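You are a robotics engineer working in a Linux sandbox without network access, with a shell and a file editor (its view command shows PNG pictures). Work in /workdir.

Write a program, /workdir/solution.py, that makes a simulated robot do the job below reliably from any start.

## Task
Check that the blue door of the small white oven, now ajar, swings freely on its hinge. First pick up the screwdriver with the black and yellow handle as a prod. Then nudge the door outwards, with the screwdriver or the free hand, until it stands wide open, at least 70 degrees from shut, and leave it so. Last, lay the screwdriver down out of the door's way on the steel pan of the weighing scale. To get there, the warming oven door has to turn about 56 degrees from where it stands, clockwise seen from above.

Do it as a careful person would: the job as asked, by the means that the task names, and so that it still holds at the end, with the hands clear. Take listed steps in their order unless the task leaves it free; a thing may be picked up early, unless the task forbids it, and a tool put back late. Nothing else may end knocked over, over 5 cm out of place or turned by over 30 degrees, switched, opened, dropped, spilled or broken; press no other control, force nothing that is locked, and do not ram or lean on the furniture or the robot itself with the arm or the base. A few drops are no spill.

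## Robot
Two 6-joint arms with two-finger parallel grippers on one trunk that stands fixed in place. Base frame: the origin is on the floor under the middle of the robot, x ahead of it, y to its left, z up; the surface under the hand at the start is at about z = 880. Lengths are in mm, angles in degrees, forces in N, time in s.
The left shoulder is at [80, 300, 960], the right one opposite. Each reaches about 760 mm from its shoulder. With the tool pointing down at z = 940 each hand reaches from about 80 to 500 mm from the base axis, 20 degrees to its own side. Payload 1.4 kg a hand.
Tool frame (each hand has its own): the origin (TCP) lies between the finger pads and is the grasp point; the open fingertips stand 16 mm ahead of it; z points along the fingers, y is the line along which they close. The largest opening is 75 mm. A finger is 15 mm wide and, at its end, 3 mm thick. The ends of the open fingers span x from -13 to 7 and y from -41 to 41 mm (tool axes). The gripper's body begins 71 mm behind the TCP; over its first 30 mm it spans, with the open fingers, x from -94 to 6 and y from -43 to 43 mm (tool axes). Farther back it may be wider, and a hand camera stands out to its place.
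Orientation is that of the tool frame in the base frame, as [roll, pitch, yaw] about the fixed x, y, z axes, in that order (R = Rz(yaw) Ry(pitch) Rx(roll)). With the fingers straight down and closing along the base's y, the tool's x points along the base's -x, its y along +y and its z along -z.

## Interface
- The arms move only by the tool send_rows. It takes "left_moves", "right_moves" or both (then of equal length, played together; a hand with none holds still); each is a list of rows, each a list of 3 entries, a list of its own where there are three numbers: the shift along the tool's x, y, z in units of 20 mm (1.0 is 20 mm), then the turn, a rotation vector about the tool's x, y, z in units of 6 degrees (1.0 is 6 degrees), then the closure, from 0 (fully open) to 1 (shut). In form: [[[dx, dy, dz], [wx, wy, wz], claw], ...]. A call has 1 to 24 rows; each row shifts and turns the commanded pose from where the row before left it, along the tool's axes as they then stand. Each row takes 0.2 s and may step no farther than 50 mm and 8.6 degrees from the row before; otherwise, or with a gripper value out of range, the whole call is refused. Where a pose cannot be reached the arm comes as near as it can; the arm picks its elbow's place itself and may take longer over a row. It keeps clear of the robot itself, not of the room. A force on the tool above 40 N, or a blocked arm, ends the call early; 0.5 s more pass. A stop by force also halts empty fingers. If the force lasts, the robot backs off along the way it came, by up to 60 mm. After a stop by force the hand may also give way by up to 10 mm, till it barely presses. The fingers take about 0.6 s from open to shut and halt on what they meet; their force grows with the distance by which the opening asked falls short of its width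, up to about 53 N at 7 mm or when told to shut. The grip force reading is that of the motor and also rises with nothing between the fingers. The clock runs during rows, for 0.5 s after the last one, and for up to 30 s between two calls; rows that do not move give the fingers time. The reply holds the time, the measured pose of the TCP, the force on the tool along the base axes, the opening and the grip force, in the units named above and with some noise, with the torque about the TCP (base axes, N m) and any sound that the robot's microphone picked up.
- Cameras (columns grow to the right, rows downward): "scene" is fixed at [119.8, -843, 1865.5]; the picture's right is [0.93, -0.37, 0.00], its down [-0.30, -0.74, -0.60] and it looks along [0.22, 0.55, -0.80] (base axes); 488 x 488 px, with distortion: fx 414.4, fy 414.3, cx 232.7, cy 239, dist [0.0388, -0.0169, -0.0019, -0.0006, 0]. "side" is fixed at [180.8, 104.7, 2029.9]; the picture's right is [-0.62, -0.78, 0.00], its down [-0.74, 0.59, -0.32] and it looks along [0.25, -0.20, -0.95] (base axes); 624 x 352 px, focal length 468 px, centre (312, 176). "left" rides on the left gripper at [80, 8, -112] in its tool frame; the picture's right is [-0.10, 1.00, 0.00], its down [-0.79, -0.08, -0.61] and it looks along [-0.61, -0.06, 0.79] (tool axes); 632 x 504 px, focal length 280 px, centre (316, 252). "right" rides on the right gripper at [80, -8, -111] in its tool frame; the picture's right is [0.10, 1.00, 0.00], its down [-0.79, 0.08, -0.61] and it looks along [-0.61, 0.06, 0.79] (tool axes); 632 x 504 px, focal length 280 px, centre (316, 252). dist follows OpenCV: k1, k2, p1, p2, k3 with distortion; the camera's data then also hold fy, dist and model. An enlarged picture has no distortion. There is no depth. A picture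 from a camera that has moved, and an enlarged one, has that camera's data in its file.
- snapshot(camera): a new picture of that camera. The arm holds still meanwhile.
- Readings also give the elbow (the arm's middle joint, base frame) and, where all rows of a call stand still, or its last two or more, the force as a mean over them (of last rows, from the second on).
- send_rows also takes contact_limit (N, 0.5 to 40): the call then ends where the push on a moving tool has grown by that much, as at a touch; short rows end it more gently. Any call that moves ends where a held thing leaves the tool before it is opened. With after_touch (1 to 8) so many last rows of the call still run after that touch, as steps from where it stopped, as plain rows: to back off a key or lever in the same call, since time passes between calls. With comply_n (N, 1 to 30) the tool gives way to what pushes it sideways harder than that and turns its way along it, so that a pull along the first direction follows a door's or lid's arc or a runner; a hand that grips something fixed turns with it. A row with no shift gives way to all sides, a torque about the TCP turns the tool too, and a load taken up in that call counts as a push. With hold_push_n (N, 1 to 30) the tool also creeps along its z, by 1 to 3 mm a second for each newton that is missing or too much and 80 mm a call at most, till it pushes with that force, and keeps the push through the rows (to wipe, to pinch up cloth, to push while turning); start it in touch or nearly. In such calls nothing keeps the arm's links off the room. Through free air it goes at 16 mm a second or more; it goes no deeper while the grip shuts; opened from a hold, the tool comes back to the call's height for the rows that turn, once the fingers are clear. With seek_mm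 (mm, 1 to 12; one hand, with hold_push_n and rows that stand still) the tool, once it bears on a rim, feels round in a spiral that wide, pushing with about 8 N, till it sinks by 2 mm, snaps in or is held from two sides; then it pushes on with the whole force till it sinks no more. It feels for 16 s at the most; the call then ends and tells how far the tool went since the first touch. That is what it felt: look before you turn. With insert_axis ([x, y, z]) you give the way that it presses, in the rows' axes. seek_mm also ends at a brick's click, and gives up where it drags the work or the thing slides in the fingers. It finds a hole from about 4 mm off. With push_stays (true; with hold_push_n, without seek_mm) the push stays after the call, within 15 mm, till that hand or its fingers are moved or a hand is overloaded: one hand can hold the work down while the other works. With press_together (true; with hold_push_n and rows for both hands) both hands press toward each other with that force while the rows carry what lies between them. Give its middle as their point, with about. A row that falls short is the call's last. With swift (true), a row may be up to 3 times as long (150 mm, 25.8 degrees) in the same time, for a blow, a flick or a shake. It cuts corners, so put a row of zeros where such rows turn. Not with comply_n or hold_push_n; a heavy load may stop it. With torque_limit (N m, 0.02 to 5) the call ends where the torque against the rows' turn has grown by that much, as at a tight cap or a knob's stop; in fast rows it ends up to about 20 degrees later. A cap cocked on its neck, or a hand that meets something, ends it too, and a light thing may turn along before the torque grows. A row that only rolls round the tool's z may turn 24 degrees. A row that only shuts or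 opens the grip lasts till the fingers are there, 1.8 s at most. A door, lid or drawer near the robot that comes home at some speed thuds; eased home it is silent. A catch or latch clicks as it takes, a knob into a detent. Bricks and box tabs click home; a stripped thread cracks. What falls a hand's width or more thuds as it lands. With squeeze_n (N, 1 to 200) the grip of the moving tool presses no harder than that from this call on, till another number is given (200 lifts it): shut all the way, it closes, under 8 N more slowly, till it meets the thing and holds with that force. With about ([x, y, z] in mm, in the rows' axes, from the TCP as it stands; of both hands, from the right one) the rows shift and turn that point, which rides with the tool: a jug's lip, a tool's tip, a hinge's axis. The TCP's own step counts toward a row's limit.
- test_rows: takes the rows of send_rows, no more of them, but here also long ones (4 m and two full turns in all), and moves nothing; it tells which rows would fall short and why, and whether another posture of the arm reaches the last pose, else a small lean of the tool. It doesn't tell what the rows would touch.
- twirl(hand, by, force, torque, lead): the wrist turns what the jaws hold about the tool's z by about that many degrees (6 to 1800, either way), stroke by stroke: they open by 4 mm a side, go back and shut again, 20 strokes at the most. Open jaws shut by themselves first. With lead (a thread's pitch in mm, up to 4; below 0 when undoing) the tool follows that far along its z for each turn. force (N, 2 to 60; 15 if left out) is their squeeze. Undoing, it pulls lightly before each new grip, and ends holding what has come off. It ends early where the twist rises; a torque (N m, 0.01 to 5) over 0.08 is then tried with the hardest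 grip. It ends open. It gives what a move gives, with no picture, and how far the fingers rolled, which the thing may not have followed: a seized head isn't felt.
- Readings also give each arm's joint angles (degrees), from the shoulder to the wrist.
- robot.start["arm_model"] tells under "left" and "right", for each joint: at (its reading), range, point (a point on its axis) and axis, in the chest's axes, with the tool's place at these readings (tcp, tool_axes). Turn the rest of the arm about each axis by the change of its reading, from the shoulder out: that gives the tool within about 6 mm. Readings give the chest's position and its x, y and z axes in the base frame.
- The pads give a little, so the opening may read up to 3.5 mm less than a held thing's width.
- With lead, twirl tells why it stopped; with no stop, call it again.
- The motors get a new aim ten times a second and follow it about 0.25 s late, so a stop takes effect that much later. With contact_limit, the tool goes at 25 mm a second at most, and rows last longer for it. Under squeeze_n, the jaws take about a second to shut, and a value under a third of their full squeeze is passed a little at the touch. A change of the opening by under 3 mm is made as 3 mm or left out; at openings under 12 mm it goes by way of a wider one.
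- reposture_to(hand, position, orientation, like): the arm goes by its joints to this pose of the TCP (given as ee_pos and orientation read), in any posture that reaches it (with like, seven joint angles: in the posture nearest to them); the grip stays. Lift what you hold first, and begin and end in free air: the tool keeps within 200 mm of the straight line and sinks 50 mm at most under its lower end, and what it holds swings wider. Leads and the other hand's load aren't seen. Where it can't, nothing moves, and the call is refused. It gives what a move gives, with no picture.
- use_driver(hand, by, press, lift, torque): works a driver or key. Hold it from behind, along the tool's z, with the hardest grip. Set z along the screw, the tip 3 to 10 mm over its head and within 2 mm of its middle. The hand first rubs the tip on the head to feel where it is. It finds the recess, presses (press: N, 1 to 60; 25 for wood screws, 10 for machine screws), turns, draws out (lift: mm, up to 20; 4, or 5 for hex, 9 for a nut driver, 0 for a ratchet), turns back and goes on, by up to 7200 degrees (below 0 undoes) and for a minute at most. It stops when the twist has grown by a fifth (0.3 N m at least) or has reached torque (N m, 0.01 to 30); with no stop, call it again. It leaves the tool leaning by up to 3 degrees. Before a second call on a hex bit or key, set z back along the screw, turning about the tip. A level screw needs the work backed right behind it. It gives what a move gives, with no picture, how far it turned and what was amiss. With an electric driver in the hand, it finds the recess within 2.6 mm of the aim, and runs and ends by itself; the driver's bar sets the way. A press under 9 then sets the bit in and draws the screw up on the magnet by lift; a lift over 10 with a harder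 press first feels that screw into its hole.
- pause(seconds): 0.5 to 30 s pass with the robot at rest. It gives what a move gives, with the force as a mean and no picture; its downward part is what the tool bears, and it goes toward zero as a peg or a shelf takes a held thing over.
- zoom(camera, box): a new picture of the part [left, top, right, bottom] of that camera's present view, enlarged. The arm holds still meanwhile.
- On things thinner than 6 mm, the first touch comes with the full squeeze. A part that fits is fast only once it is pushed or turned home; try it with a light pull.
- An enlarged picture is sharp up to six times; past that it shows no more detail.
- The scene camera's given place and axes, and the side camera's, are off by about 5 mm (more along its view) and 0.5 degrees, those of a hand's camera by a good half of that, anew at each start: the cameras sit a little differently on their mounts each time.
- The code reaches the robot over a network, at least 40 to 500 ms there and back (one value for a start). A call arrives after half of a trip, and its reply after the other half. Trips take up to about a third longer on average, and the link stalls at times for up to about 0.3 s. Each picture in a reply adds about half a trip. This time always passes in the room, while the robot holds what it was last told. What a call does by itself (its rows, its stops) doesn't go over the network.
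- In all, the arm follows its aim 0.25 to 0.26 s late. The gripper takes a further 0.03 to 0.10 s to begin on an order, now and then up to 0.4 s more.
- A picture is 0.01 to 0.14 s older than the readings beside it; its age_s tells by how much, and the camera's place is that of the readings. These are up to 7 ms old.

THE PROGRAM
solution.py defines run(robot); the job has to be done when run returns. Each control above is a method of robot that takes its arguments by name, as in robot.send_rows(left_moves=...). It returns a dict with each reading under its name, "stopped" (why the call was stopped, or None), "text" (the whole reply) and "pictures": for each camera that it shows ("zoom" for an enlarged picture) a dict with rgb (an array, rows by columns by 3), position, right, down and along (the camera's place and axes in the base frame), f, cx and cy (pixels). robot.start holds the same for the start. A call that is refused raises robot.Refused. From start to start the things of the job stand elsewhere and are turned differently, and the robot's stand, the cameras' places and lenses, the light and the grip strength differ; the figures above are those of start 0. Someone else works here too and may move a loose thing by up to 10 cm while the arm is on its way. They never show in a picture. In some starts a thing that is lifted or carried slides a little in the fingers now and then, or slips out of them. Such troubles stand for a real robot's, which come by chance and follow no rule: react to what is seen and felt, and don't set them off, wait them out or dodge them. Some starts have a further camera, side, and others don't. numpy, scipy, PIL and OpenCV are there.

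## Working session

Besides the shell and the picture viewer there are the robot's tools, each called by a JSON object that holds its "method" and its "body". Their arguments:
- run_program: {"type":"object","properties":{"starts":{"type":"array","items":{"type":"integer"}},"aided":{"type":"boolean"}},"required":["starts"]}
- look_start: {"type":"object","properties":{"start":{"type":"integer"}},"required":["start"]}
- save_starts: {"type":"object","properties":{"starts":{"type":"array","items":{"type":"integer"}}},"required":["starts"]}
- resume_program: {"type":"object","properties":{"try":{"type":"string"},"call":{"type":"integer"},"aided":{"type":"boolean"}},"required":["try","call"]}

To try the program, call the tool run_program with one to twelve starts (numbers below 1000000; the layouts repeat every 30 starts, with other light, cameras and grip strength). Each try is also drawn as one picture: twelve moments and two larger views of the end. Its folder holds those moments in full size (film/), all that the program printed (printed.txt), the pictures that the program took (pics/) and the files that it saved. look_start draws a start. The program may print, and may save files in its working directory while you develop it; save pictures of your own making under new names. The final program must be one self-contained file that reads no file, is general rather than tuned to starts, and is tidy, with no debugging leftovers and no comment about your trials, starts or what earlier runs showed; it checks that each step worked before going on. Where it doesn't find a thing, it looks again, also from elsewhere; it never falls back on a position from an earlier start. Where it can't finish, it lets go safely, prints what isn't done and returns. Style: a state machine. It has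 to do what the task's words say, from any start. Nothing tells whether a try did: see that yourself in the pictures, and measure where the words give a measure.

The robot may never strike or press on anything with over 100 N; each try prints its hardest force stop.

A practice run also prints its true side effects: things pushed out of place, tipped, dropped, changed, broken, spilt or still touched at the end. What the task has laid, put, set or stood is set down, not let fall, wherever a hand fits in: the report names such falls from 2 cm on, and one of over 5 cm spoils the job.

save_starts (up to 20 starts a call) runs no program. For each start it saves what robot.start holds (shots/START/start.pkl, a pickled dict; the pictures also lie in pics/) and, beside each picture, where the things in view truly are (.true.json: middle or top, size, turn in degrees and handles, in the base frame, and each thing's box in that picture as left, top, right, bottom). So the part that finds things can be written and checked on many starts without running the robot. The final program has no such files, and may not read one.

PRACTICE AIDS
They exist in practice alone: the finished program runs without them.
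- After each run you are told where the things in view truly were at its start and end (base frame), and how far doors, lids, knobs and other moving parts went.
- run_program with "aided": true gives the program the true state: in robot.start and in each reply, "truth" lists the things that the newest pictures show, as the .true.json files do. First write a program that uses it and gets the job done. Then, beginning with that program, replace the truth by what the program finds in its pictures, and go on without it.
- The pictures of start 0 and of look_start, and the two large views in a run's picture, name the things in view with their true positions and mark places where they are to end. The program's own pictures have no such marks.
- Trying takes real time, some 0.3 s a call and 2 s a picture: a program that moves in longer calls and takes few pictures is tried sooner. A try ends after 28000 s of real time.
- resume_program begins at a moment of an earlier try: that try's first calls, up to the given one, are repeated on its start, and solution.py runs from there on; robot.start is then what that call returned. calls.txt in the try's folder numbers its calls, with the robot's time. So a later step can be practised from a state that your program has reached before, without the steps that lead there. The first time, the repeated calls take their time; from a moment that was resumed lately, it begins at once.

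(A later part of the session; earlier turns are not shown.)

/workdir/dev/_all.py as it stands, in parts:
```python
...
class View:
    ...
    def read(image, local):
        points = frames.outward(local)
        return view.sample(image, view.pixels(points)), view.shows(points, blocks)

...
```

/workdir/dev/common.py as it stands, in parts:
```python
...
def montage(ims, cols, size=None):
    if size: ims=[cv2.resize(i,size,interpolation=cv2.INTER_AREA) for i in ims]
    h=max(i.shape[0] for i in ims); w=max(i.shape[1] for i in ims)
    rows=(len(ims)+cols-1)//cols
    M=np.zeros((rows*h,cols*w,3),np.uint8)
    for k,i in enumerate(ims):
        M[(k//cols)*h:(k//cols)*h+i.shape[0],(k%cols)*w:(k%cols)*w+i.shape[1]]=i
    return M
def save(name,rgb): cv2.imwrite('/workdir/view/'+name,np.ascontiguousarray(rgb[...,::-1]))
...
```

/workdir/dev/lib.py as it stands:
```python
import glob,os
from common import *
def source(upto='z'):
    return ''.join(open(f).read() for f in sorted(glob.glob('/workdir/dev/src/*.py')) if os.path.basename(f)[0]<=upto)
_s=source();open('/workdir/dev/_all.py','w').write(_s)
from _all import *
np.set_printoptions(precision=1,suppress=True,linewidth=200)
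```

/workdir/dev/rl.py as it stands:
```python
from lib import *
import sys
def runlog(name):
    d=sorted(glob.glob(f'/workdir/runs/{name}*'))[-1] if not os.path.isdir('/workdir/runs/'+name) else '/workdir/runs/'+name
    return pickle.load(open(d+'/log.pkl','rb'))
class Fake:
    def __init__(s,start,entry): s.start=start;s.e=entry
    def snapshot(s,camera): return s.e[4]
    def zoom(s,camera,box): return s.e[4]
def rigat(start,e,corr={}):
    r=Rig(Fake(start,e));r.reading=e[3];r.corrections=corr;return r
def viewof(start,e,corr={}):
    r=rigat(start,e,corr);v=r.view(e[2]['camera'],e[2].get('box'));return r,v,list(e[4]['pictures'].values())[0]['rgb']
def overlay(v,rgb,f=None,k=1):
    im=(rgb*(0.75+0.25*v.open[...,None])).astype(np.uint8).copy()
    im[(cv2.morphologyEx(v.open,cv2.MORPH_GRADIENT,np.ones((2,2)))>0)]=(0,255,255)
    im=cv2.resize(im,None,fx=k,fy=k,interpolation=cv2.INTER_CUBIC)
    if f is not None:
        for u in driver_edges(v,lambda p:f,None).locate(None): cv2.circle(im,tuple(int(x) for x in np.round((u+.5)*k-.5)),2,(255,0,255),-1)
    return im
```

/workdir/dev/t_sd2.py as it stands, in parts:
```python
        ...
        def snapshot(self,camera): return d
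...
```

{"method": "run_program", "body": {"starts": [5,21,22,16,24,0]}}

```text
start 5: the program ran to its end; ended at 402 s after 217 calls; force stops 0; side effects: none; picture: runs/009_start5/film.png
truly, at the start (base frame, mm): flat screwdriver middle [609.0, 98.0, 895.0], turned -104.0 degrees; warming oven door middle [632.0, 333.0, 1037.0], turned to 30.0 degrees (shut 0.0, open 100.0); parts scale pan top [735.0, -261.0, 930.0], turned -180.0 degrees; scale power key middle [555.0, -321.0, 914.0], slid to -0.0 (shut 0.0, open 2.0); skirted relay middle [530.0, -530.0, 903.0], turned -180.0 degrees; parts scale middle [700.0, -261.0, 905.0], turned -180.0 degrees; skirted relay middle [530.0, -600.0, 903.0], turned -180.0 degrees; left checking bench drawer middle [668.0, 72.0, 757.0], slid to 0.0 (shut 0.0, open 465.0); relay test key middle [625.0, -600.0, 930.0], slid to -0.0 (shut 0.0, open 2.0); warming oven dial middle [695.0, 85.0, 985.0], turned to 0.0 degrees (shut 0.0, open 135.0); skirted relay middle [530.0, -670.0, 903.0], turned -180.0 degrees; relay tester middle [685.0, -600.0, 911.0], turned 180.0 degrees; middle checking bench drawer middle [668.0, -600.0, 757.0], slid to 0.0 (shut 0.0, open 465.0)
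truly, at the end (base frame, mm): flat screwdriver middle [729.0, -267.0, 945.0], turned -1.0 degrees; warming oven door middle [549.0, 464.0, 1037.0], turned to 84.4 degrees (shut 0.0, open 100.0); parts scale pan top [736.0, -261.0, 930.0], turned 180.0 degrees; skirted relay middle [530.0, -530.0, 903.0], turned -180.0 degrees; skirted relay middle [530.0, -600.0, 903.0], turned -180.0 degrees; skirted relay middle [530.0, -670.0, 903.0], turned -180.0 degrees; scale tare key middle [556.0, -371.0, 914.0], slid to -0.0 (shut 0.0, open 2.0); scale power key middle [556.0, -321.0, 914.0], slid to -0.0 (shut 0.0, open 2.0); relay test key middle [625.0, -600.0, 930.0], slid to -0.0 (shut 0.0, open 2.0); tool battery pack middle [540.0, -780.0, 924.0], turned -180.0 degrees
truly, parts that move: warming oven door turns from 0 (shut) to 100 (open) degrees: 30 at the start, 30 to 84.4 on the way, 84.4 at the end; scale power key slides from 0 (shut) to 2 (open) mm: -0 at the start, -0 to -0 on the way, -0 at the end; left checking bench drawer slides from 0 (shut) to 465 (open) mm: 0 at the start, 0 to 0 on the way, 0 at the end; relay test key slides from 0 (shut) to 2 (open) mm: -0 at the start, -0 to -0 on the way, -0 at the end; warming oven dial turns from 0 (shut) to 135 (open) degrees: 0 at the start, 0 to 0 on the way, 0 at the end; middle checking bench drawer slides from 0 (shut) to 465 (open) mm: 0 at the start, 0 to 0 on the way, 0 at the end; scale tare key slides from 0 (shut) to 2 (open) mm: -0 at the start, -0 to -0 on the way, -0 at the end
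survey assess choose reach aim choose reach aim grasp recover check_door check_grip relay recover withdraw survey assess choose reach aim grasp recover withdraw recover withdraw survey assess choose reach aim grasp recover check_door check_grip relay withdraw survey assess choose reach aim grasp check_grip relay withdraw survey assess choose reach aim grasp recover check_door check_grip relay withdraw survey assess choose reach aim grasp recover withdraw survey assess choose reach aim grasp check_grip relay withdraw survey assess choose reach aim grasp check_grip line_up push check_door check_
Setback: the hand did not arrive
Setback: stopped in row 14 (left hand): the held thing left the tool; the commanded pose is now the measured one
Setback: stopped in row 4 (left hand): the held thing left the tool; the commanded pose is now the measured one
Setback: stopped in row 1 (left hand): the held thing left the tool; the commanded pose is now the measured one
Setback: the hand did not arrive
Setback: the hand did not arrive
Setback: stopped in row 6 (right hand): the held thing left the tool; the commanded pose is now the measured one

start 21: the program ran to its end; ended at 119 s after 65 calls; force stops 0; side effects: none; picture: runs/009_start21/film.png
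truly, at the start (base frame, mm): flat screwdriver middle [595.0, -251.0, 895.0], turned -168.0 degrees; warming oven door middle [789.0, -106.0, 1037.0], turned to 30.0 degrees (shut 0.0, open 100.0); parts scale pan top [373.0, -585.0, 930.0], turned 135.0 degrees; parts scale middle [349.0, -561.0, 905.0], turned 135.0 degrees; left checking bench drawer middle [629.0, -315.0, 757.0], slid to 0.0 (shut 0.0, open 465.0); warming oven dial middle [658.0, -326.0, 985.0], turned to 0.0 degrees (shut 0.0, open 135.0); skirted relay middle [106.0, -643.0, 903.0], turned 135.0 degrees
truly, at the end (base frame, mm): flat screwdriver middle [374.0, -592.0, 945.0], turned -90.0 degrees; warming oven door middle [827.0, 52.0, 1037.0], turned to 86.9 degrees (shut 0.0, open 100.0); parts scale pan top [373.0, -585.0, 930.0], turned 135.0 degrees; scale power key middle [204.0, -501.0, 914.0], slid to -0.0 (shut 0.0, open 2.0)
truly, parts that move: warming oven door turns from 0 (shut) to 100 (open) degrees: 30 at the start, 30 to 86.9 on the way, 86.9 at the end; left checking bench drawer slides from 0 (shut) to 465 (open) mm: 0 at the start, 0 to 0 on the way, 0 at the end; warming oven dial turns from 0 (shut) to 135 (open) degrees: 0 at the start, 0 to 0 on the way, 0 at the end; scale power key slides from 0 (shut) to 2 (open) mm: -0 at the start, -0 to -0 on the way, -0 at the end; scale tare key slides from 0 (shut) to 2 (open) mm: -0 at the start, -0 to -0 on the way, -0 at the end; relay test key slides from 0 (shut) to 2 (open) mm: -0 at the start, -0 to -0 on the way, -0 at the end; middle checking bench drawer slides from 0 (shut) to 465 (open) mm: 0 at the start, 0 to 0 on the way, 0 at the end
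survey assess choose reach aim grasp check_grip relay withdraw survey assess choose reach aim grasp check_grip line_up push check_door check_grip lay withdraw survey assess report

start 22: the program ran to its end; ended at 68 s after 37 calls; force stops 0; side effects: none; picture: runs/009_start22/film.png
truly, at the start (base frame, mm): flat screwdriver middle [581.0, -392.0, 895.0], turned 33.0 degrees; warming oven door middle [718.0, -176.0, 1037.0], turned to 30.0 degrees (shut 0.0, open 100.0); parts scale pan top [362.0, -677.0, 930.0], turned 135.0 degrees; scale power key middle [192.0, -593.0, 914.0], slid to -0.0 (shut 0.0, open 2.0); scale tare key middle [157.0, -628.0, 914.0], slid to -0.0 (shut 0.0, open 2.0); parts scale middle [337.0, -653.0, 905.0], turned 135.0 degrees; skirted relay middle [35.0, -714.0, 903.0], turned 135.0 degrees; skirted relay middle [-14.0, -764.0, 903.0], turned 135.0 degrees; relay test key middle [53.0, -831.0, 930.0], slid to -0.0 (shut 0.0, open 2.0); relay tester middle [95.0, -873.0, 911.0], turned 135.0 degrees; skirted relay middle [-64.0, -813.0, 903.0], turned 135.0 degrees; middle checking bench drawer middle [83.0, -861.0, 757.0], slid to 0.0 (shut 0.0, open 465.0); warming oven dial middle [587.0, -396.0, 985.0], turned to 0.0 degrees (shut 0.0, open 135.0)
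truly, at the end (base frame, mm): flat screwdriver middle [383.0, -696.0, 945.0], turned -72.0 degrees; warming oven door middle [754.0, -21.0, 1037.0], turned to 85.9 degrees (shut 0.0, open 100.0); parts scale pan top [362.0, -677.0, 930.0], turned 135.0 degrees
truly, parts that move: warming oven door turns from 0 (shut) to 100 (open) degrees: 30 at the start, 30 to 85.9 on the way, 85.9 at the end; scale power key slides from 0 (shut) to 2 (open) mm: -0 at the start, -0 to -0 on the way, -0 at the end; scale tare key slides from 0 (shut) to 2 (open) mm: -0 at the start, -0 to -0 on the way, -0 at the end; relay test key slides from 0 (shut) to 2 (open) mm: -0 at the start, -0 to -0 on the way, -0 at the end; middle checking bench drawer slides from 0 (shut) to 465 (open) mm: 0 at the start, 0 to 0 on the way, 0 at the end; warming oven dial turns from 0 (shut) to 135 (open) degrees: 0 at the start, 0 to 0 on the way, 0 at the end; left checking bench drawer slides from 0 (shut) to 465 (open) mm: 0 at the start, 0 to 0 on the way, 0 at the end
survey assess choose reach aim grasp check_grip line_up push check_door check_grip lay withdraw survey assess report

start 16: the program ran to its end; ended at 202 s after 114 calls; force stops 0; side effects: none; picture: runs/009_start16/film.png
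truly, at the start (base frame, mm): flat screwdriver middle [541.0, -426.0, 895.0], turned -131.0 degrees; warming oven door middle [753.0, -141.0, 1037.0], turned to 30.0 degrees (shut 0.0, open 100.0); parts scale pan top [406.0, -689.0, 930.0], turned 135.0 degrees; scale power key middle [236.0, -604.0, 914.0], slid to -0.0 (shut 0.0, open 2.0); scale tare key middle [201.0, -639.0, 914.0], slid to -0.0 (shut 0.0, open 2.0); skirted relay middle [71.0, -679.0, 903.0], turned 135.0 degrees; parts scale middle [381.0, -664.0, 905.0], turned 135.0 degrees; relay tester middle [131.0, -838.0, 911.0], turned 135.0 degrees
truly, at the end (base frame, mm): flat screwdriver middle [421.0, -704.0, 945.0], turned -77.0 degrees; warming oven door middle [792.0, 17.0, 1037.0], turned to 87.1 degrees (shut 0.0, open 100.0); parts scale pan top [406.0, -689.0, 930.0], turned 135.0 degrees
truly, parts that move: warming oven door turns from 0 (shut) to 100 (open) degrees: 30 at the start, 30 to 87.1 on the way, 87.1 at the end; scale power key slides from 0 (shut) to 2 (open) mm: -0 at the start, -0 to -0 on the way, -0 at the end; scale tare key slides from 0 (shut) to 2 (open) mm: -0 at the start, -0 to -0 on the way, -0 at the end; warming oven dial turns from 0 (shut) to 135 (open) degrees: 0 at the start, 0 to 0 on the way, 0 at the end; left checking bench drawer slides from 0 (shut) to 465 (open) mm: 0 at the start, 0 to 0 on the way, 0 at the end
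survey assess choose reach aim grasp recover withdraw survey assess choose reach aim recover withdraw survey assess choose reach aim recover withdraw survey assess choose reach aim recover withdraw survey assess choose reach aim grasp check_grip relay withdraw survey assess choose reach aim grasp check_grip line_up push check_door check_grip lay withdraw survey assess report
Setback: the fingers have missed the screwdriver
Setback: the screwdriver is not under the hand
Setback: the screwdriver is not under the hand
Setback: the screwdriver is not under the hand

start 24: the program ran to its end; ended at 70 s after 40 calls; force stops 0; side effects: none; picture: runs/009_start24/film.png
truly, at the start (base frame, mm): flat screwdriver middle [405.0, -453.0, 895.0], turned 166.0 degrees; warming oven door middle [683.0, -212.0, 1037.0], turned to 30.0 degrees (shut 0.0, open 100.0); parts scale pan top [264.0, -689.0, 930.0], turned 135.0 degrees; scale power key middle [95.0, -604.0, 914.0], slid to -0.0 (shut 0.0, open 2.0); scale tare key middle [59.0, -639.0, 914.0], slid to -0.0 (shut 0.0, open 2.0); parts scale middle [240.0, -664.0, 905.0], turned 135.0 degrees; skirted relay middle [0.0, -750.0, 903.0], turned 135.0 degrees; skirted relay middle [-49.0, -799.0, 903.0], turned 135.0 degrees; relay tester middle [60.0, -909.0, 911.0], turned 135.0 degrees; warming oven dial middle [552.0, -432.0, 985.0], turned to 0.0 degrees (shut 0.0, open 135.0); skirted relay middle [-99.0, -849.0, 903.0], turned 135.0 degrees; middle checking bench drawer middle [48.0, -896.0, 757.0], slid to 0.0 (shut 0.0, open 465.0); left checking bench drawer middle [523.0, -421.0, 757.0], slid to 0.0 (shut 0.0, open 465.0)
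truly, at the end (base frame, mm): flat screwdriver middle [275.0, -681.0, 945.0], turned 17.0 degrees; warming oven door middle [719.0, -57.0, 1037.0], turned to 85.8 degrees (shut 0.0, open 100.0); parts scale pan top [264.0, -689.0, 930.0], turned 135.0 degrees
truly, parts that move: warming oven door turns from 0 (shut) to 100 (open) degrees: 30 at the start, 30 to 85.8 on the way, 85.8 at the end; scale power key slides from 0 (shut) to 2 (open) mm: -0 at the start, -0 to -0 on the way, -0 at the end; scale tare key slides from 0 (shut) to 2 (open) mm: -0 at the start, -0 to -0 on the way, -0 at the end; warming oven dial turns from 0 (shut) to 135 (open) degrees: 0 at the start, 0 to 0 on the way, 0 at the end; middle checking bench drawer slides from 0 (shut) to 465 (open) mm: 0 at the start, 0 to 0 on the way, 0 at the end; left checking bench drawer slides from 0 (shut) to 465 (open) mm: 0 at the start, 0 to 0 on the way, 0 at the end
survey assess choose reach aim grasp check_grip line_up push check_door check_grip lay withdraw survey assess report

start 0: the program ran to its end; ended at 121 s after 62 calls; force stops 0; side effects: none; picture: runs/009_start0/film.png
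truly, at the start (base frame, mm): flat screwdriver middle [469.0, -418.0, 895.0], turned -112.0 degrees; warming oven door middle [718.0, -176.0, 1037.0], turned to 30.0 degrees (shut 0.0, open 100.0); parts scale pan top [262.0, -616.0, 930.0], turned 135.0 degrees; scale power key middle [93.0, -531.0, 914.0], slid to -0.0 (shut 0.0, open 2.0); parts scale middle [238.0, -591.0, 905.0], turned 135.0 degrees; scale tare key middle [57.0, -567.0, 914.0], slid to -0.0 (shut 0.0, open 2.0); skirted relay middle [35.0, -714.0, 903.0], turned 135.0 degrees; skirted relay middle [-14.0, -764.0, 903.0], turned 135.0 degrees; relay tester middle [95.0, -873.0, 911.0], turned 135.0 degrees; red reject bin middle [443.0, -824.0, 942.0], turned 135.0 degrees; warming oven dial middle [587.0, -396.0, 985.0], turned to 0.0 degrees (shut 0.0, open 135.0); middle checking bench drawer middle [83.0, -861.0, 757.0], slid to 0.0 (shut 0.0, open 465.0); left checking bench drawer middle [558.0, -386.0, 757.0], slid to 0.0 (shut 0.0, open 465.0)
truly, at the end (base frame, mm): flat screwdriver middle [256.0, -620.0, 945.0], turned -166.0 degrees; warming oven door middle [756.0, -18.0, 1037.0], turned to 87.0 degrees (shut 0.0, open 100.0); parts scale pan top [262.0, -616.0, 930.0], turned 135.0 degrees
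truly, parts that move: warming oven door turns from 0 (shut) to 100 (open) degrees: 30 at the start, 30 to 87 on the way, 87 at the end; scale power key slides from 0 (shut) to 2 (open) mm: -0 at the start, -0 to -0 on the way, -0 at the end; scale tare key slides from 0 (shut) to 2 (open) mm: -0 at the start, -0 to -0 on the way, -0 at the end; warming oven dial turns from 0 (shut) to 135 (open) degrees: 0 at the start, 0 to 0 on the way, 0 at the end; middle checking bench drawer slides from 0 (shut) to 465 (open) mm: 0 at the start, 0 to 0 on the way, 0 at the end; left checking bench drawer slides from 0 (shut) to 465 (open) mm: 0 at the start, 0 to 0 on the way, 0 at the end; relay test key slides from 0 (shut) to 2 (open) mm: -0 at the start, -0 to -0 on the way, -0 at the end
survey assess choose reach aim grasp recover withdraw survey assess choose reach aim grasp check_grip line_up push check_door check_grip lay withdraw survey assess report
Setback: stopped in row 3 (right hand): the held thing left the tool; the commanded pose is now the measured one
```

```bash
cd /workdir && cat > dev/show.py <<'E'
import sys,re
for n in sys.argv[1:]:
    print('==',n);out=''
    for l in open(f'/workdir/runs/{n}/debug.txt').read().splitlines():
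        l=re.sub(r'array\(|np.float64|\)','',l);l=re.sub(r' +',' ',l).replace('[ ','[').replace(' ,',',').strip()
        if l.startswith(('scale','hand found','door')): continue
        if l.startswith('miss'):
            v=[float(x) for x in re.findall(r'-?\d+\.?\d*',l)[:3]]
            if sum(x*x for x in v)<15**2: continue
        if l.startswith('call'):
            if 'stopped None' in l or 'as much as was asked' in l: continue
            l=l[:90]
        if l.startswith('State'): out+=' >'+l[7:]
        else: out+=('\n' if l.startswith(('pick','Setback')) else ' ; ')+l[:150]
    print(out)
E
python3 dev/show.py 009_start5 009_start16 009_start0
```

```text
== 009_start5
 >survey ; found [([622.8, 155.5, 895.5], (1.5, ([622.1, 150.5, 895.6], (1.5] >assess >choose
pick 11.0 left 22.0 [110. -5. 8.6] [0.9 0.2 -0.3] [-0.3 0.5 -0.8] True >reach >aim ; seen ([-1.5, -11.8, 10.6], [1.7, -0.5, -2.1] ; seen ([-0.5, -4.6, -1.3], [1.2, -0.4, 0.1] ; seen ([16., 21.1, -9.7], [1.6, -0.5, 0.6] >choose
pick 11.0 left 22.0 [130. -5. 8.6] [0.9 0.2 -0.3] [-0.3 0.5 -0.8] True >reach >aim ; seen ([-10.9, -13.2, 2.9], [0.2, -0.1, -1. ] ; seen None >grasp ; touch [0.2 -4.6 -5.2] [-1.5, -0.4, 4.4] ; grip 5.0 55.3 [0.9 -4.8 -8.6] ; miss [-0.6 5.8 -30.3] [-2.7 -0.3 1.1] F [0.7, 1.3, -2.8] w 5.0 t 43.1
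Setback: the hand did not arrive >recover >check_door >check_grip ; load fit [-2.1 2. -8.1 2.4 -1.5] [-1.2 2.3 -8.4 1.3 -2.7] 0.62 16 0.55 >relay ; call 33 stopped stopped in row 14 (left hand: the held thing left the tool; the commanded 
Setback: stopped in row 14 (left hand: the held thing left the tool; the commanded pose is now the measured one >recover >withdraw >survey ; found [([590.4, 89.7, 895.6], (1.6, ([589.6, 87.1, 895.5], (1.4] >assess >choose
pick 4.4 left 47.41428571428571 [-5. -2. 8.1] [0.6 0.2 -0.7] [-0.8 0.2 -0.6] True >reach >aim ; seen ([-1.4, -1.8, 3.4], [2.9, -2.6, -0.7] ; seen ([1.6, -0.1, -1. ], [0.6, -0.5, 1.1] >grasp ; touch [3.6 5.3 -3.8] [0.4, -2.8, 3.9] ; grip 31.9 54.4 [4.6 5.1 -5.8] ; miss [-2.5 7.8 -27.5] [-2.1 1.3 2.1] F [3.0, -1.9, -2.2] w 31.9 t 76.4 ; call 48 stopped stopped in row 4 (left hand: the held thing left the tool; the commanded p
Setback: stopped in row 4 (left hand: the held thing left the tool; the commanded pose is now the measured one >recover >withdraw ; call 50 stopped stopped in row 1 (left hand: the held thing left the tool; the commanded p
Setback: stopped in row 1 (left hand: the held thing left the tool; the commanded pose is now the measured one >recover >withdraw >survey ; found [([587.8, 70.7, 895.6], (1.6, ([587.7, 68.4, 895.4], (1.5] >assess >choose
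pick 4.4 left 47.41428571428571 [-5. -2. 8.1] [0.6 0.2 -0.7] [-0.8 0.2 -0.6] True >reach >aim ; seen ([-3.3, -3.4, 5.5], [1.5, -1.4, -0.8] ; seen ([1.7, 0.3, -1.2], [1.4, -1.4, 0.4] >grasp ; touch [6.3 4.3 -4.7] [-0.5, -3.1, 4.1] ; grip 33.2 54.9 [7. 4.5 -6.7] ; miss [-1.4 7. -29.7] [-2.3 1.3 2.4] F [5.0, -3.4, -2.5] w 33.2 t 106.5
Setback: the hand did not arrive >recover >check_door >check_grip ; load fit [-6.1 -2.9 -0.2 -0.6 0.3] [3.9 -3.4 -0.2 -0.9 -0.2] 0.4 72 0.44 >relay ; load fit [-1.9 -1.1 -2.8 -0.7 -0.2] [1.9 0.2 0. -0.4 -0.2] 0.4 73 0.41 ; touch [2.4 -4.7 29.2] [-0.1, 0.3, 4.7] ; miss [-3.2 -1.2 -26.8] [0.1 2.3 -1. ] F [-5.8, 3.7, -2.5] w 57.0 t 125.5 >withdraw >survey ; found [([508.1, -73.6, 895.6], (1.5, ([507.4, -76.4, 895.5], (1.3] >assess >choose
pick 0.9 left 61.41428571428571 [-5. 0. 3.3] [0.8 0. -0.6] [-0.6 0. -0.8] True >reach >aim ; seen ([0.2, 1., 5.3], [-1.2, -3., -1.2] ; seen ([1., -2., -1.8], [-0.2, -0.5, 0.8] >grasp ; touch [3.8 1.6 -3.7] [-8.8, 5.3, 3.8] ; grip 33.5 54.7 [6.7 3.8 -4.2] ; miss [6. 0.1 -26.2] [-0.2 1.3 0.5] F [6.4, -5.7, 0.4] w 33.5 t 150.0 >check_grip ; load fit [19.1 6.6 -24.1 -3.7 -0.7] [13.8 10.1 -29.3 -2.5 -3.4] 0.62 72 0.03 >relay ; miss [-14.7 -3.6 15.2] [0.7 -0.6 -1.9] F [-2.4, -0.5, 0.8] w 31.3 t 156.2 ; load fit [18.5 6.9 -22.7 -5. 0.1] [13.7 9.5 -30.2 -2.3 -3.1] 0.69 70 0.0 ; miss [-12.7 -11. 18.6] [2.7 -1.6 -2. ] F [2.7, -6.7, 8.3] w 31.3 t 158.6 ; miss [-10.9 -13.2 8. ] [2.9 -1.9 -1.9] F [-13.0, -0.9, 6.3] w 31.3 t 160.5 ; touch [-11. -12.5 32.4] [-7.8, -2.2, 6.0] ; miss [3.6 2.2 -24.6] [0.4 1.8 -0.3] F [-1.2, -0.7, -2.9] w 55.2 t 167.7 >withdraw >survey ; found [([509.7, -14., 895.6], (1.5, ([507.2, -16.4, 895.6], (1.3] >assess >choose
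pick 0.8 left 61.41428571428571 [-5. 0. 3.3] [0.8 0. -0.6] [-0.6 0. -0.8] True >reach >aim ; seen ([-0.2, 0.6, 3.9], [-0., -2.6, -0.9] ; seen ([-0.4, -1.5, -1.2], [0., 0.4, -0. ] >grasp ; touch [5. 2.9 -2.9] [-5.5, 0.7, 4.3] ; grip 33.2 55.3 [8.6 3.6 -3.2] ; miss [0.2 5.8 -32.3] [-1.1 2.7 1. ] F [0.9, 1.7, -3.1] w 33.2 t 193.7
Setback: the hand did not arrive >recover >check_door >check_grip ; load fit [-1.7 -0.8 -2.6 -8.3 0.6] [6.3 -4.6 -1.5 -6.7 0.3] 0.51 70 0.57 >relay ; miss [-1.7 -5.1 15.7] [-0.9 -0.9 0.5] F [-2.8, 1.6, 0.3] w 33.2 t 201.0 ; load fit [1.3 0.5 -1.5 0.4 -0. ] [-0.5 -2.5 -2.3 1.9 -0.5] 0.46 71 0.5 ; touch [-0.1 -1.1 6.9] [6.6, -3.4, 2.1] ; miss [4.5 -0.5 -16.6] [-0.7 0.3 0.3] F [-0.7, 0.5, -2.3] w 57.0 t 210.8 ; miss [3.2 0.5 16.7] [-1.8 -1. 1.1] F [-2.7, 0.3, 0.8] w 57.0 t 211.8 >withdraw >survey ; found [([500.8, -40.6, 895.6], (1.6, ([500.8, -43.5, 895.5], (1.6] >assess >choose
pick 1.1 right 61.41428571428571 [-5. 1. 7.9] [-0.9 -0. -0.3] [0.3 -0.1 -0.9] True >reach >aim ; seen ([1.7, 6.4, -4.2], [-1.4, -0.3, 1.5] ; seen ([-0.1, -1.6, 2.5], [-0.5, -0.1, -0.1] >grasp ; touch [-0.1 0.3 0.6] [7.6, 3.5, 5.0] ; grip 32.5 54.9 [-4.2 -1.1 -1.4] ; call 139 stopped stopped in row 6 (right hand: the held thing left the tool; the commanded
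Setback: stopped in row 6 (right hand: the held thing left the tool; the commanded pose is now the measured one >recover >withdraw >survey ; found [([490.9, -48.4, 895.6], (1.6, ([490.8, -50.6, 895.5], (1.6] >assess >choose
pick 1.0 right 61.41428571428571 [-5. 1. 7.9] [-0.9 -0. -0.3] [0.3 -0.1 -0.9] True >reach >aim ; seen ([1.9, 8.5, -3.6], [-1.7, -0.3, 3.1] ; seen ([-0.2, -0.6, 0.8], [-0.2, -0.1, -0. ] >grasp ; touch [-0. 2. 1.1] [3.5, 0.1, 5.4] ; grip 31.6 55.1 [-1.9 1.3 -0.7] >check_grip ; load fit [-0.1 -2.1 -0.4 -2.2 -0.7] [-1.1 -0.5 0.2 -1.1 -0.2] 0.61 101 0.91 >relay ; load fit [0.3 0.5 -0.1 -1.4 1.4] [0.1 1.1 0.5 -0.3 0.5] 0.67 103 1.03 ; touch [-0.1 -0.6 -2.4] [6.7, 3.9, 3.3] >withdraw >survey ; found [([503.2, -82.7, 895.5], (1.6, ([503.3, -84.9, 895.6], (1.6] >assess >choose
pick 2.2 right 61.8 [-14. -0. 2.1] [-0.6 0. -0.8] [0.8 0. -0.6] False >reach >aim ; seen ([2.8, 3.5, 1. ], [-1.8, 3.1, -0.5] ; seen ([-0.6, -0.4, -0.2], [0.2, -0.4, -0. ] >grasp ; touch [1.7 3.8 0.1] [-1.7, 0.0, 1.3] ; grip 32.9 54.6 [3.7 4.2 1.5] ; miss [-3.8 -1.9 -19.1] [-0.1 2.5 0.2] F [-0.1, 0.3, -3.5] w 32.9 t 318.8 >check_grip ; load fit [-5.2 -4.5 0.7 1.1 -0.9] [-2.7 -3.1 -2.1 -2.5 0. ] 0.39 90 0.33 >line_up ; prod 117.7 [21.5 63.4 48. -0.3 14.8 113.1] [47.1 76.5 38.8 -25.5 33.9 111.4] [24.9 290.8 944.4 84.9 261.1 947.9] ; miss [1.2 1.8 15.1] [-0.3 -0.8 -1.3] F [-12.8, -4.1, -2.4] w 32.9 t 325.9 ; load fit [-8. 5.4 11.2 6.3 -0.1] [-8. 5.4 11.2 6.3 -0.1] 0.0 81 0.56 >push ; miss [9.8 -41.3 37.3] [-0.7 -7.6 3.8] F [-8.8, -9.7, 0.3] w 31.6 t 342.3 >check_door >check_grip ; load fit [18.2 -2.7 -5.9 -0. -0. ] [15.2 -4.4 -6.7 -1.1 -0.4] 0.32 99 0.35 >line_up ; prod 0.7 [38.2 61.5 69.6 -38.6 50.9 -92.1] [47.3 81.9 33. -30.4 55. -86.3] [62.2 259.4 956.4 85.9 276.5 980.9] ; miss [-2.3 -1.2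 14.9] [0.6 -0.5 -0.7] F [-6.5, -4.3, -0.4] w 31.3 t 355.9 ; load fit [4.6 -2.2 10. 3.4 0.7] [-1.7 -6.1 6.1 3.5 0.5] 0.12 110 0.17 >push ; miss [-3.4 4.6 -23.2] [-1.4 -0.2 1.4] F [3.6, 3.3, -2.7] w 31.3 t 367.5 >check_door >check_grip ; load fit [0.1 -4. 12.9 3.7 -0.3] [-3.2 -7.6 10.2 3.6 -0.3] 0.15 93 0.17 >lay ; load fit [-2.7 -0.1 -1.6 -3. -0.1] [-3.8 1.9 -3. -2.8 -0.3] 0.27 82 0.09 ; touch [5. 0.3 0.3] [3.6, 0.0, 2.5] >withdraw >survey ; found [([672.4, -266.2, 945.3], (1.5, ([672.6, -267.7, 945.5], (1.6] >assess >report ; Done: the door stands 84 degrees from shut ; Done: the screwdriver lies on the pan
== 009_start16
 >survey ; found [([579.4, -383.1, 895.5], (1.4, ([577.7, -383.1, 895.5], (1.4] >assess >choose
pick 9.3 right 36.0 [110. -2. 8.] [-1. 0. -0.2] [0.2 0.2 -1. ] True >reach >aim ; seen ([-6.5, 11.4, -0.2], [1., -0.9, 1.3] ; seen None >grasp ; touch [2.7 -0.6 1.3] [-0.2, -0.3, 3.3] ; grip 0.0 39.8 [3.6 -0.8 0.1] ; miss [-4.8 0.3 -15.8] [2.3 -0.7 -0.8] F [0.4, -1.0, -2.1] w 35.9 t 20.2
Setback: the fingers have missed the screwdriver >recover >withdraw >survey ; found [([604.2, -332.9, 895.5], (1.5, ([604.2, -332.5, 895.6], (1.5] >assess >choose
pick 11.9 right 36.0 [130.2 -0.7 5.9] [-1. -0.2 -0.2] [0.1 0.2 -1. ] True >reach >aim ; seen None
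Setback: the screwdriver is not under the hand >recover >withdraw >survey ; found [([604.1, -333., 895.5], (1.5, ([604.1, -332.5, 895.6], (1.4] >assess >choose
pick 13.9 right 36.0 [130.2 -0.7 5.9] [-1. -0.2 -0.2] [0.1 0.2 -1. ] True >reach >aim ; seen None
Setback: the screwdriver is not under the hand >recover >withdraw >survey ; found [([604.1, -333.1, 895.5], (1.5, ([604.2, -332.3, 895.6], (1.4] >assess >choose
pick 14.9 right 22.0 [131. -4.6 8.2] [-1. -0.1 -0.2] [0.1 0.5 -0.9] True >reach >aim ; seen None
Setback: the screwdriver is not under the hand >recover >withdraw >survey ; found [([604.2, -332.9, 895.5], (1.4, ([604., -332.4, 895.6], (1.4] >assess >choose
pick 13.4 right 36.0 [90.4 -1.7 7.1] [-1. -0.2 -0. ] [-0.1 0.2 -1. ] True >reach >aim ; seen ([-5.5, 6.8, -3.4], [-0., 0., 1.3] ; seen ([0.2, 2.4, 3.8], [1., -1.1, 0.6] >grasp ; touch [0.8 -2.2 -3.3] [0.1, 1.3, 5.5] ; grip 5.2 52.1 [2.7 -2.7 -5.1] ; miss [-6.4 0.7 -23.8] [3.2 -1. -0.4] F [-1.0, 0.1, -4.4] w 5.2 t 103.6 >check_grip ; load fit [1.4 2.1 -12.2 11. -0.2] [-0.7 7.2 -10.2 13.9 -0. ] 0.71 55 0.69 >relay ; load fit [-3.9 -0.4 -0.4 2.6 0.7] [-1.3 0.3 3.5 0.4 0.3] 0.63 60 0.77 ; touch [2.1 -0.1 5.8] [7.3, -3.9, 4.6] ; miss [-1.6 2.3 -15. ] [1.1 0.8 0.8] F [-5.4, 2.3, -3.8] w 29.2 t 116.5 >withdraw >survey ; found [([496., -283.2, 895.6], (1.5, ([495.5, -284.2, 895.5], (1.4] >assess >choose
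pick 1.2 right 61.41428571428571 [-5. -1. 7.9] [-0.9 0. -0.3] [0.3 0.1 -0.9] False >reach >aim ; seen ([-3.9, -4.2, -5.5], [0.7, 0.1, 2.8] ; seen ([0.8, 2.2, 0.8], [0.3, 0.1, -0. ] >grasp ; touch [-0.4 -2.5 1.7] [2.7, 1.0, 5.7] ; grip 34.0 51.6 [-3.8 -2.8 -0.9] ; miss [-1.1 -2.5 -18. ] [1.5 0.4 -0.7] F [2.8, -0.2, -1.9] w 34.0 t 143.2 >check_grip ; load fit [2.8 -0.4 0.9 4.7 -0.1] [-1.7 2. 1.2 5.8 -1.7] 0.67 106 1.09 >line_up ; prod 4.7 [4.7 17.5 128.3 -55.1 105.5 -107.7] [35.2 48.5 84. -38.2 131.1 -106. ] [21.2 282.2 990.6 86. 261. 945. ] ; load fit [-5.4 1.5 0.3 -0.2 -1.1] [-2.7 2.6 0.6 -0.7 -1. ] 0.56 108 1.06 >push >check_door >check_grip ; load fit [-0.7 -0.8 0.7 -0.6 -0.2] [0.6 -1.7 1.1 2.1 -0. ] 0.46 103 0.93 >lay ; load fit [3. 1.1 -0.9 -4.6 -1.3] [2.8 0.5 -1.3 -3.7 -2.2] 0.58 104 1.03 ; touch [0.9 -0.3 -0.5] [4.7, -5.7, 4.5] >withdraw >survey ; found [([409.5, -647.1, 945.5], (1.6, ([408.3, -647.2, 945.3], (1.3] >assess >report ; Done: the door stands 87 degrees from shut ; Done: the screwdriver lies on the pan
== 009_start0
 >survey ; found [([490.6, -363.8, 895.6], (1.5, ([489.1, -366.1, 895.5], (1.5] >assess >choose
pick 1.2 right 61.41428571428571 [-5. -1. 8.5] [-1. -0. 0.2] [-0.2 0.1 -1. ] False >reach >aim ; seen ([6., -2., -5.8], [-1.4, 0.6, 2. ] ; seen ([-1.9, -0., 1.2], [5.4, -2.2, 1.2] ; seen ([-0.2, -1.7, -3.8], [-3.4, 1.3, -0.9] >grasp ; touch [1.4 -1.6 3.7] [2.5, -1.8, 5.7] ; grip 33.0 53.2 [-5.1 1.6 1.8] ; miss [3.3 3. -17. ] [0.5 -0.1 0.3] F [0.8, -0.7, -3.5] w 33.0 t 24.1 ; call 16 stopped stopped in row 3 (right hand: the held thing left the tool; the commanded 
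Setback: stopped in row 3 (right hand: the held thing left the tool; the commanded pose is now the measured one >recover >withdraw >survey ; found [([486.1, -356.9, 895.6], (1.5, ([484., -358.3, 895.5], (1.6] >assess >choose
pick 1.1 right 61.41428571428571 [-5. -1. 8.5] [-1. -0. 0.2] [-0.2 0.1 -1. ] False >reach >aim ; seen ([4.8, -6.7, -7.2], [0.7, -0.3, 1.5] ; seen ([-2., 2.3, 1. ], [2.3, -0.8, 0.5] >grasp ; touch [1.2 -3.2 1. ] [-1.5, 0.0, 4.5] ; grip 32.0 52.8 [-2. -2. -0.7] ; miss [0.3 2.1 -21.5] [1.5 -0. 0.5] F [0.5, 0.1, -3.0] w 32.0 t 55.9 >check_grip ; load fit [-6.8 -3.5 0.5 2.2 0.2] [-7. -4.1 -3.1 -0.3 1.5] 0.7 84 0.69 >line_up ; prod 1.5 [8.7 23.4 114.3 -8.3 137.9 -53.9] [33.9 44.9 74.7 2. 132.7 -42.1] [21.1 290.1 962.8 85.9 290. 1029.8] ; load fit [4.1 0.7 5. 2.4 1. ] [3.4 1.3 0.1 0.2 2.1] 0.7 83 0.75 >push ; miss [4.7 11.9 -11.5] [-1.2 -1.6 -0.4] F [1.7, 0.5, -1.7] w 31.4 t 84.9 >check_door >check_grip ; load fit [0.8 -1.9 3.7 0.6 0.8] [-0.4 -0.7 -0.7 -0.4 1.6] 0.72 82 0.74 >lay ; load fit [0.1 -0.9 12.3 0.9 -1.1] [-1. -0.3 9.1 0.2 1.2] 0.8 101 0.75 ; touch [1.5 -1.9 -4.2] [0.6, -2.0, 6.0] >withdraw >survey ; found [([310.4, -605., 945.6], (1.3, ([310.6, -605.6, 945.5], (1.5] >assess >report ; Done: the door stands 87 degrees from shut ; Done: the screwdriver lies on the pan
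```

```bash
cd /workdir/dev && cat > hp.py <<'E'
from rl import *
# hp.py run:callfrom-callto ... plain hand pictures with call numbers
ims=[]
for a in sys.argv[1:]:
    n,r=a.split(':');lo,hi=map(int,r.split('-'));st,log=runlog(n)
    for e in log:
        if e[2]['camera'] in('left','right') and lo<=e[0]<=hi:
            im=list(e[4]['pictures'].values())[0]['rgb'][:400,130:500].copy();cv2.putText(im,'%s %d'%(n[4:],e[0]),(5,20),0,0.6,(255,0,0),2);ims.append(im)
save('m.png',montage(ims,4 if len(ims)<=12 else 5))
E
python3 hp.py 009_start5:95-200; grep -n "left the tool" ../runs/009_start0/debug.txt ../runs/009_start5/debug.txt | grep call | cut -c1-420
```

```text
../runs/009_start0/debug.txt:24:  call 16 stopped stopped in row 3 (right hand): the held thing left the tool; the commanded pose is now the measured one | ["right joints allow a turn about the tool's z of: [20.0, -220.0]", 'stopped in row 3 (right hand): the held thing left the tool; the commanded pose is now the measured one']
../runs/009_start5/debug.txt:46:  call 33 stopped stopped in row 14 (left hand): the held thing left the tool; the commanded pose is now the measured one | ["left joints allow a turn about the tool's z of: [180.0, -50.0]", 'stopped in row 14 (left hand): the held thing left the tool; the commanded pose is now the measured one']
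../runs/009_start5/debug.txt:71:  call 48 stopped stopped in row 4 (left hand): the held thing left the tool; the commanded pose is now the measured one | ["left joints allow a turn about the tool's z of: [60.0, -40.0]", 'stopped in row 4 (left hand): the held thing left the tool; the commanded pose is now the measured one']
../runs/009_start5/debug.txt:75:  call 50 stopped stopped in row 1 (left hand): the held thing left the tool; the commanded pose is now the measured one | ["left joints allow a turn about the tool's z of: [60.0, -40.0]", 'stopped in row 1 (left hand): the held thing left the tool; the commanded pose is now the measured one']
../runs/009_start5/debug.txt:204:  call 139 stopped stopped in row 6 (right hand): the held thing left the tool; the commanded pose is now the measured one | ["right joints allow a turn about the tool's z of: [20.0, -40.0]", 'stopped in row 6 (right hand): the held thing left the tool; the commanded pose is now the measured one']
```

View /workdir/view/m.png

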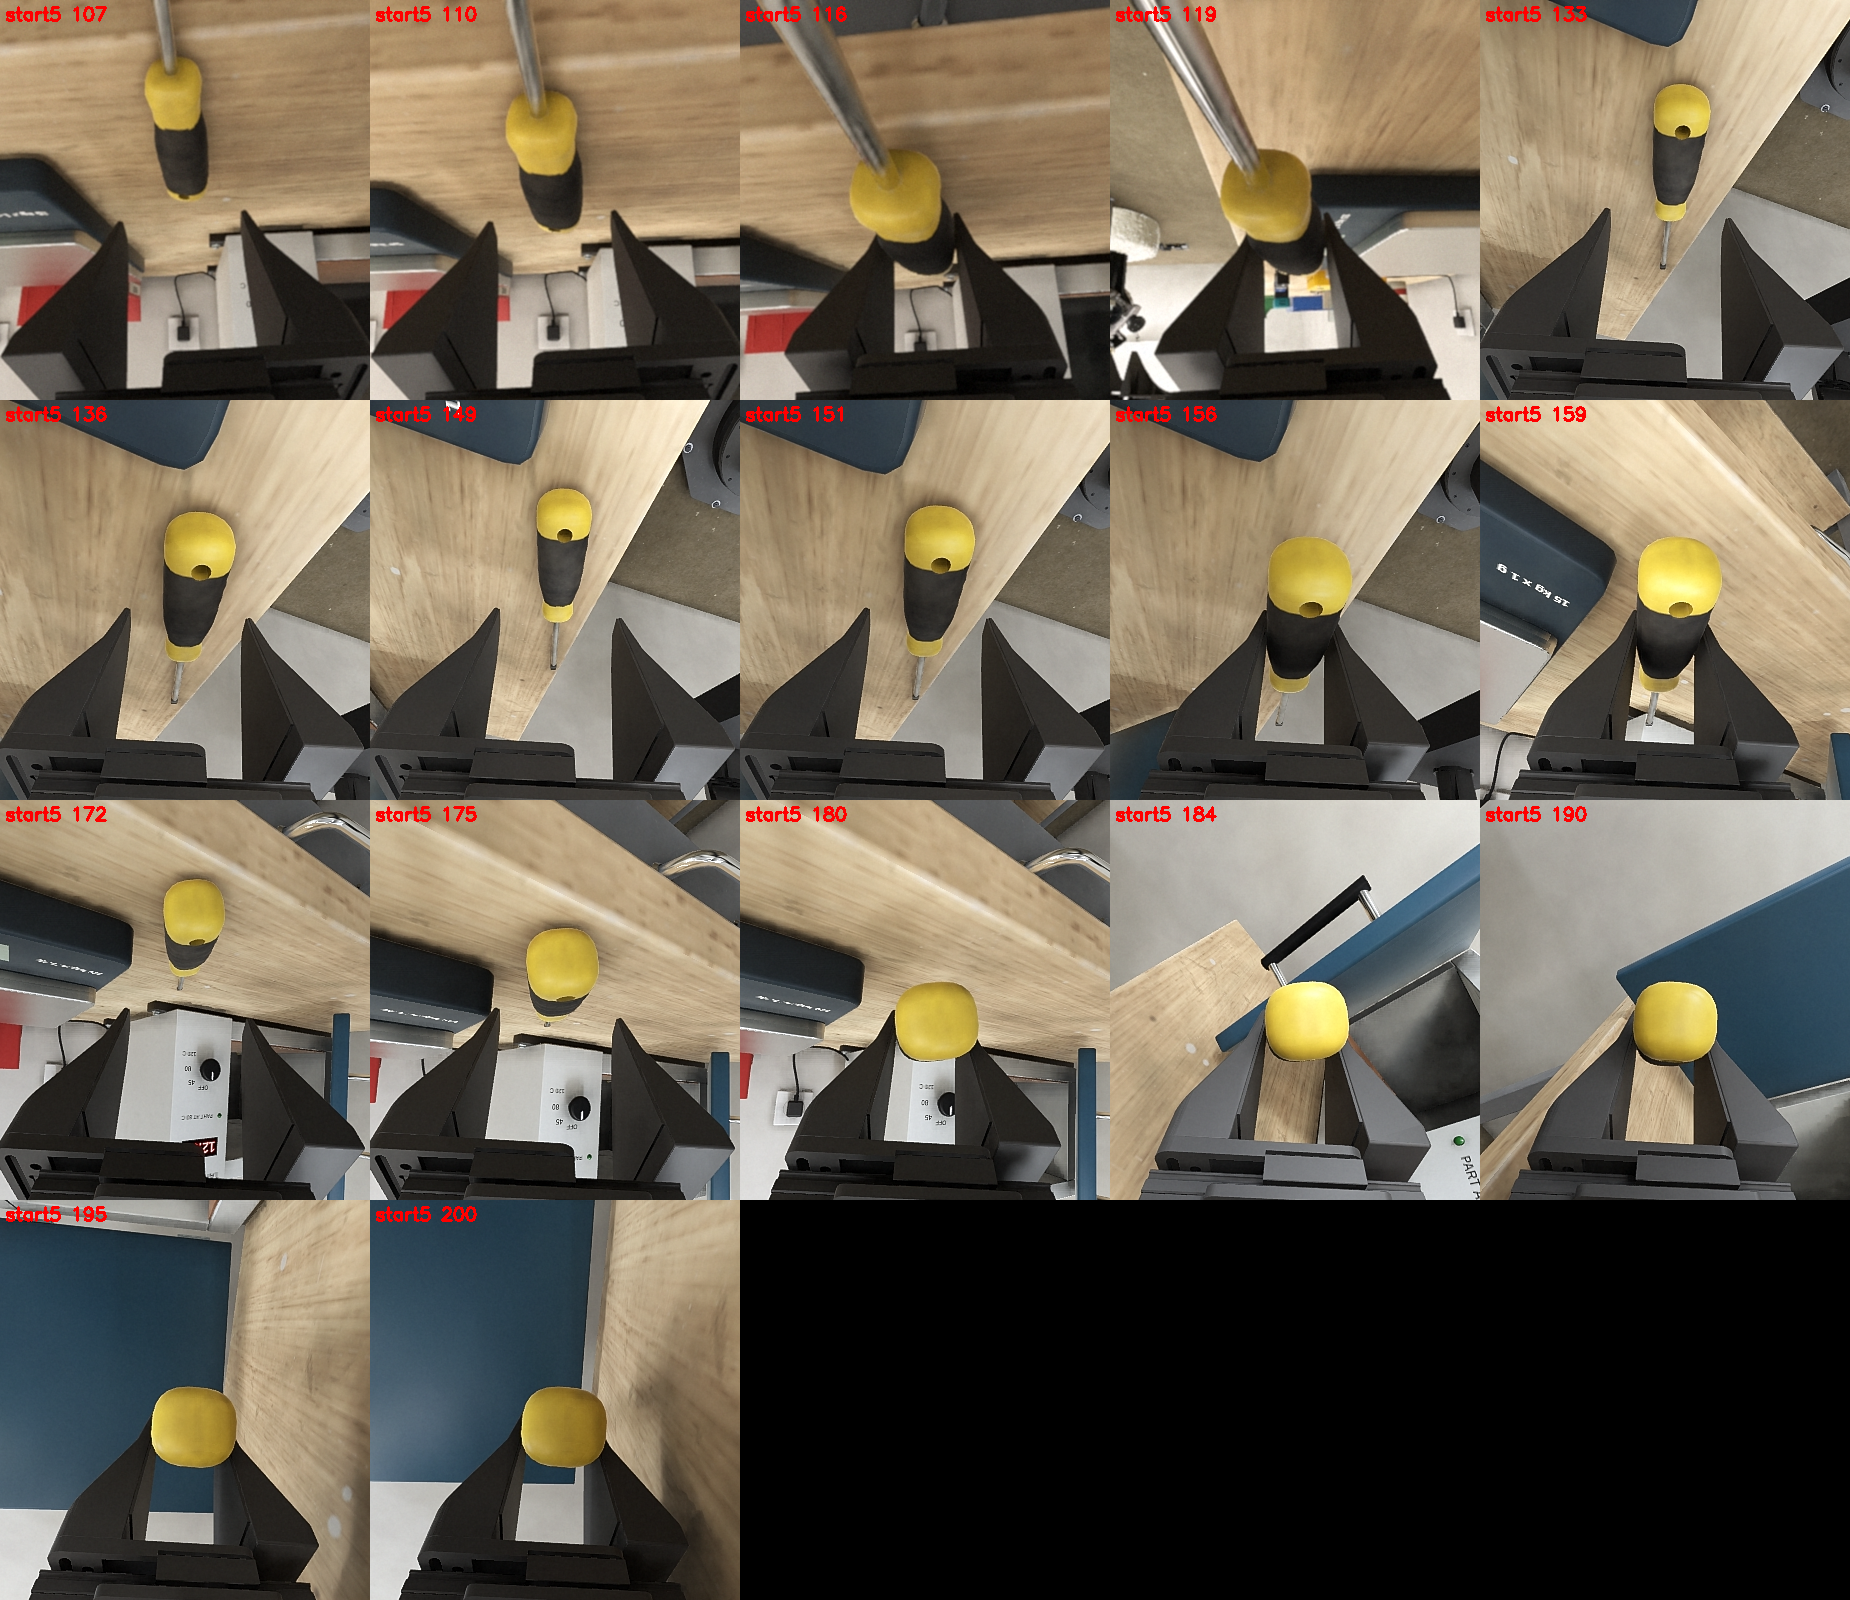

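```bash
cd /workdir && sed -n 8,18p runs/009_start0/calls.txt && sed -n 14,26p runs/009_start0/debug.txt | cut -c1-150 && cat > solution.py <<'E'
import numpy as np
from scipy.spatial.transform import Rotation
def run(robot):
    def show(r,tag): print(tag,'t',r['t'],r['right_ee_pos'],'w',r['right_grip_width'],r['right_grip_force'],r.get('stopped'))
    r=robot.start;show(r,'start')
    robot.snapshot(camera='right')
    for k in range(5):
        R=Rotation.from_euler('xyz',r['right_orientation'],degrees=True).as_matrix()
        r=robot.send_rows(right_moves=[[(R.T@[0,0,0.3]).tolist(),[0,0,0],1.0]]*3);show(r,'lift')
        robot.snapshot(camera='right')
E
```

```text
8 13.2 s send_rows
9 13.3 s snapshot
10 15.1 s send_rows
11 16.0 s send_rows
12 16.2 s snapshot
13 20.8 s send_rows
14 22.2 s send_rows
15 24.1 s send_rows
16 25.6 s send_rows
17 26.1 s test_rows
18 29.4 s send_rows
  hand found (array([ 493.1, -368.1,  890.9]), np.float64(1.3))
  seen (array([-1.9, -0. ,  1.2]), array([ 5.4, -2.2,  1.2]))
  miss [-1.2  1.3 -6.1] [ 0.7 -0.6  0. ] F [-3.0, 2.1, -1.0] w 61.0 t 15.1
  miss [-1.9  0.5 -4.6] [ 0.7 -0.1  0.3] F [0.7, 0.5, 0.7] w 61.0 t 16.0
  hand found (array([ 493. , -369.8,  887. ]), np.float64(1.2))
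  seen (array([-0.2, -1.7, -3.8]), array([-3.4,  1.3, -0.9]))
State: grasp
  touch [ 1.4 -1.6  3.7] [2.5, -1.8, 5.7]
  grip 33.0 53.2 [-5.1  1.6  1.8]
  miss [  3.3   3.  -17. ] [ 0.5 -0.1  0.3] F [0.8, -0.7, -3.5] w 33.0 t 24.1
  call 16 stopped stopped in row 3 (right hand): the held thing left the tool; the commanded pose is now the measured one | ["right joints allow a tur
Setback: stopped in row 3 (right hand): the held thing left the tool; the commanded pose is now the measured one
State: recover
```

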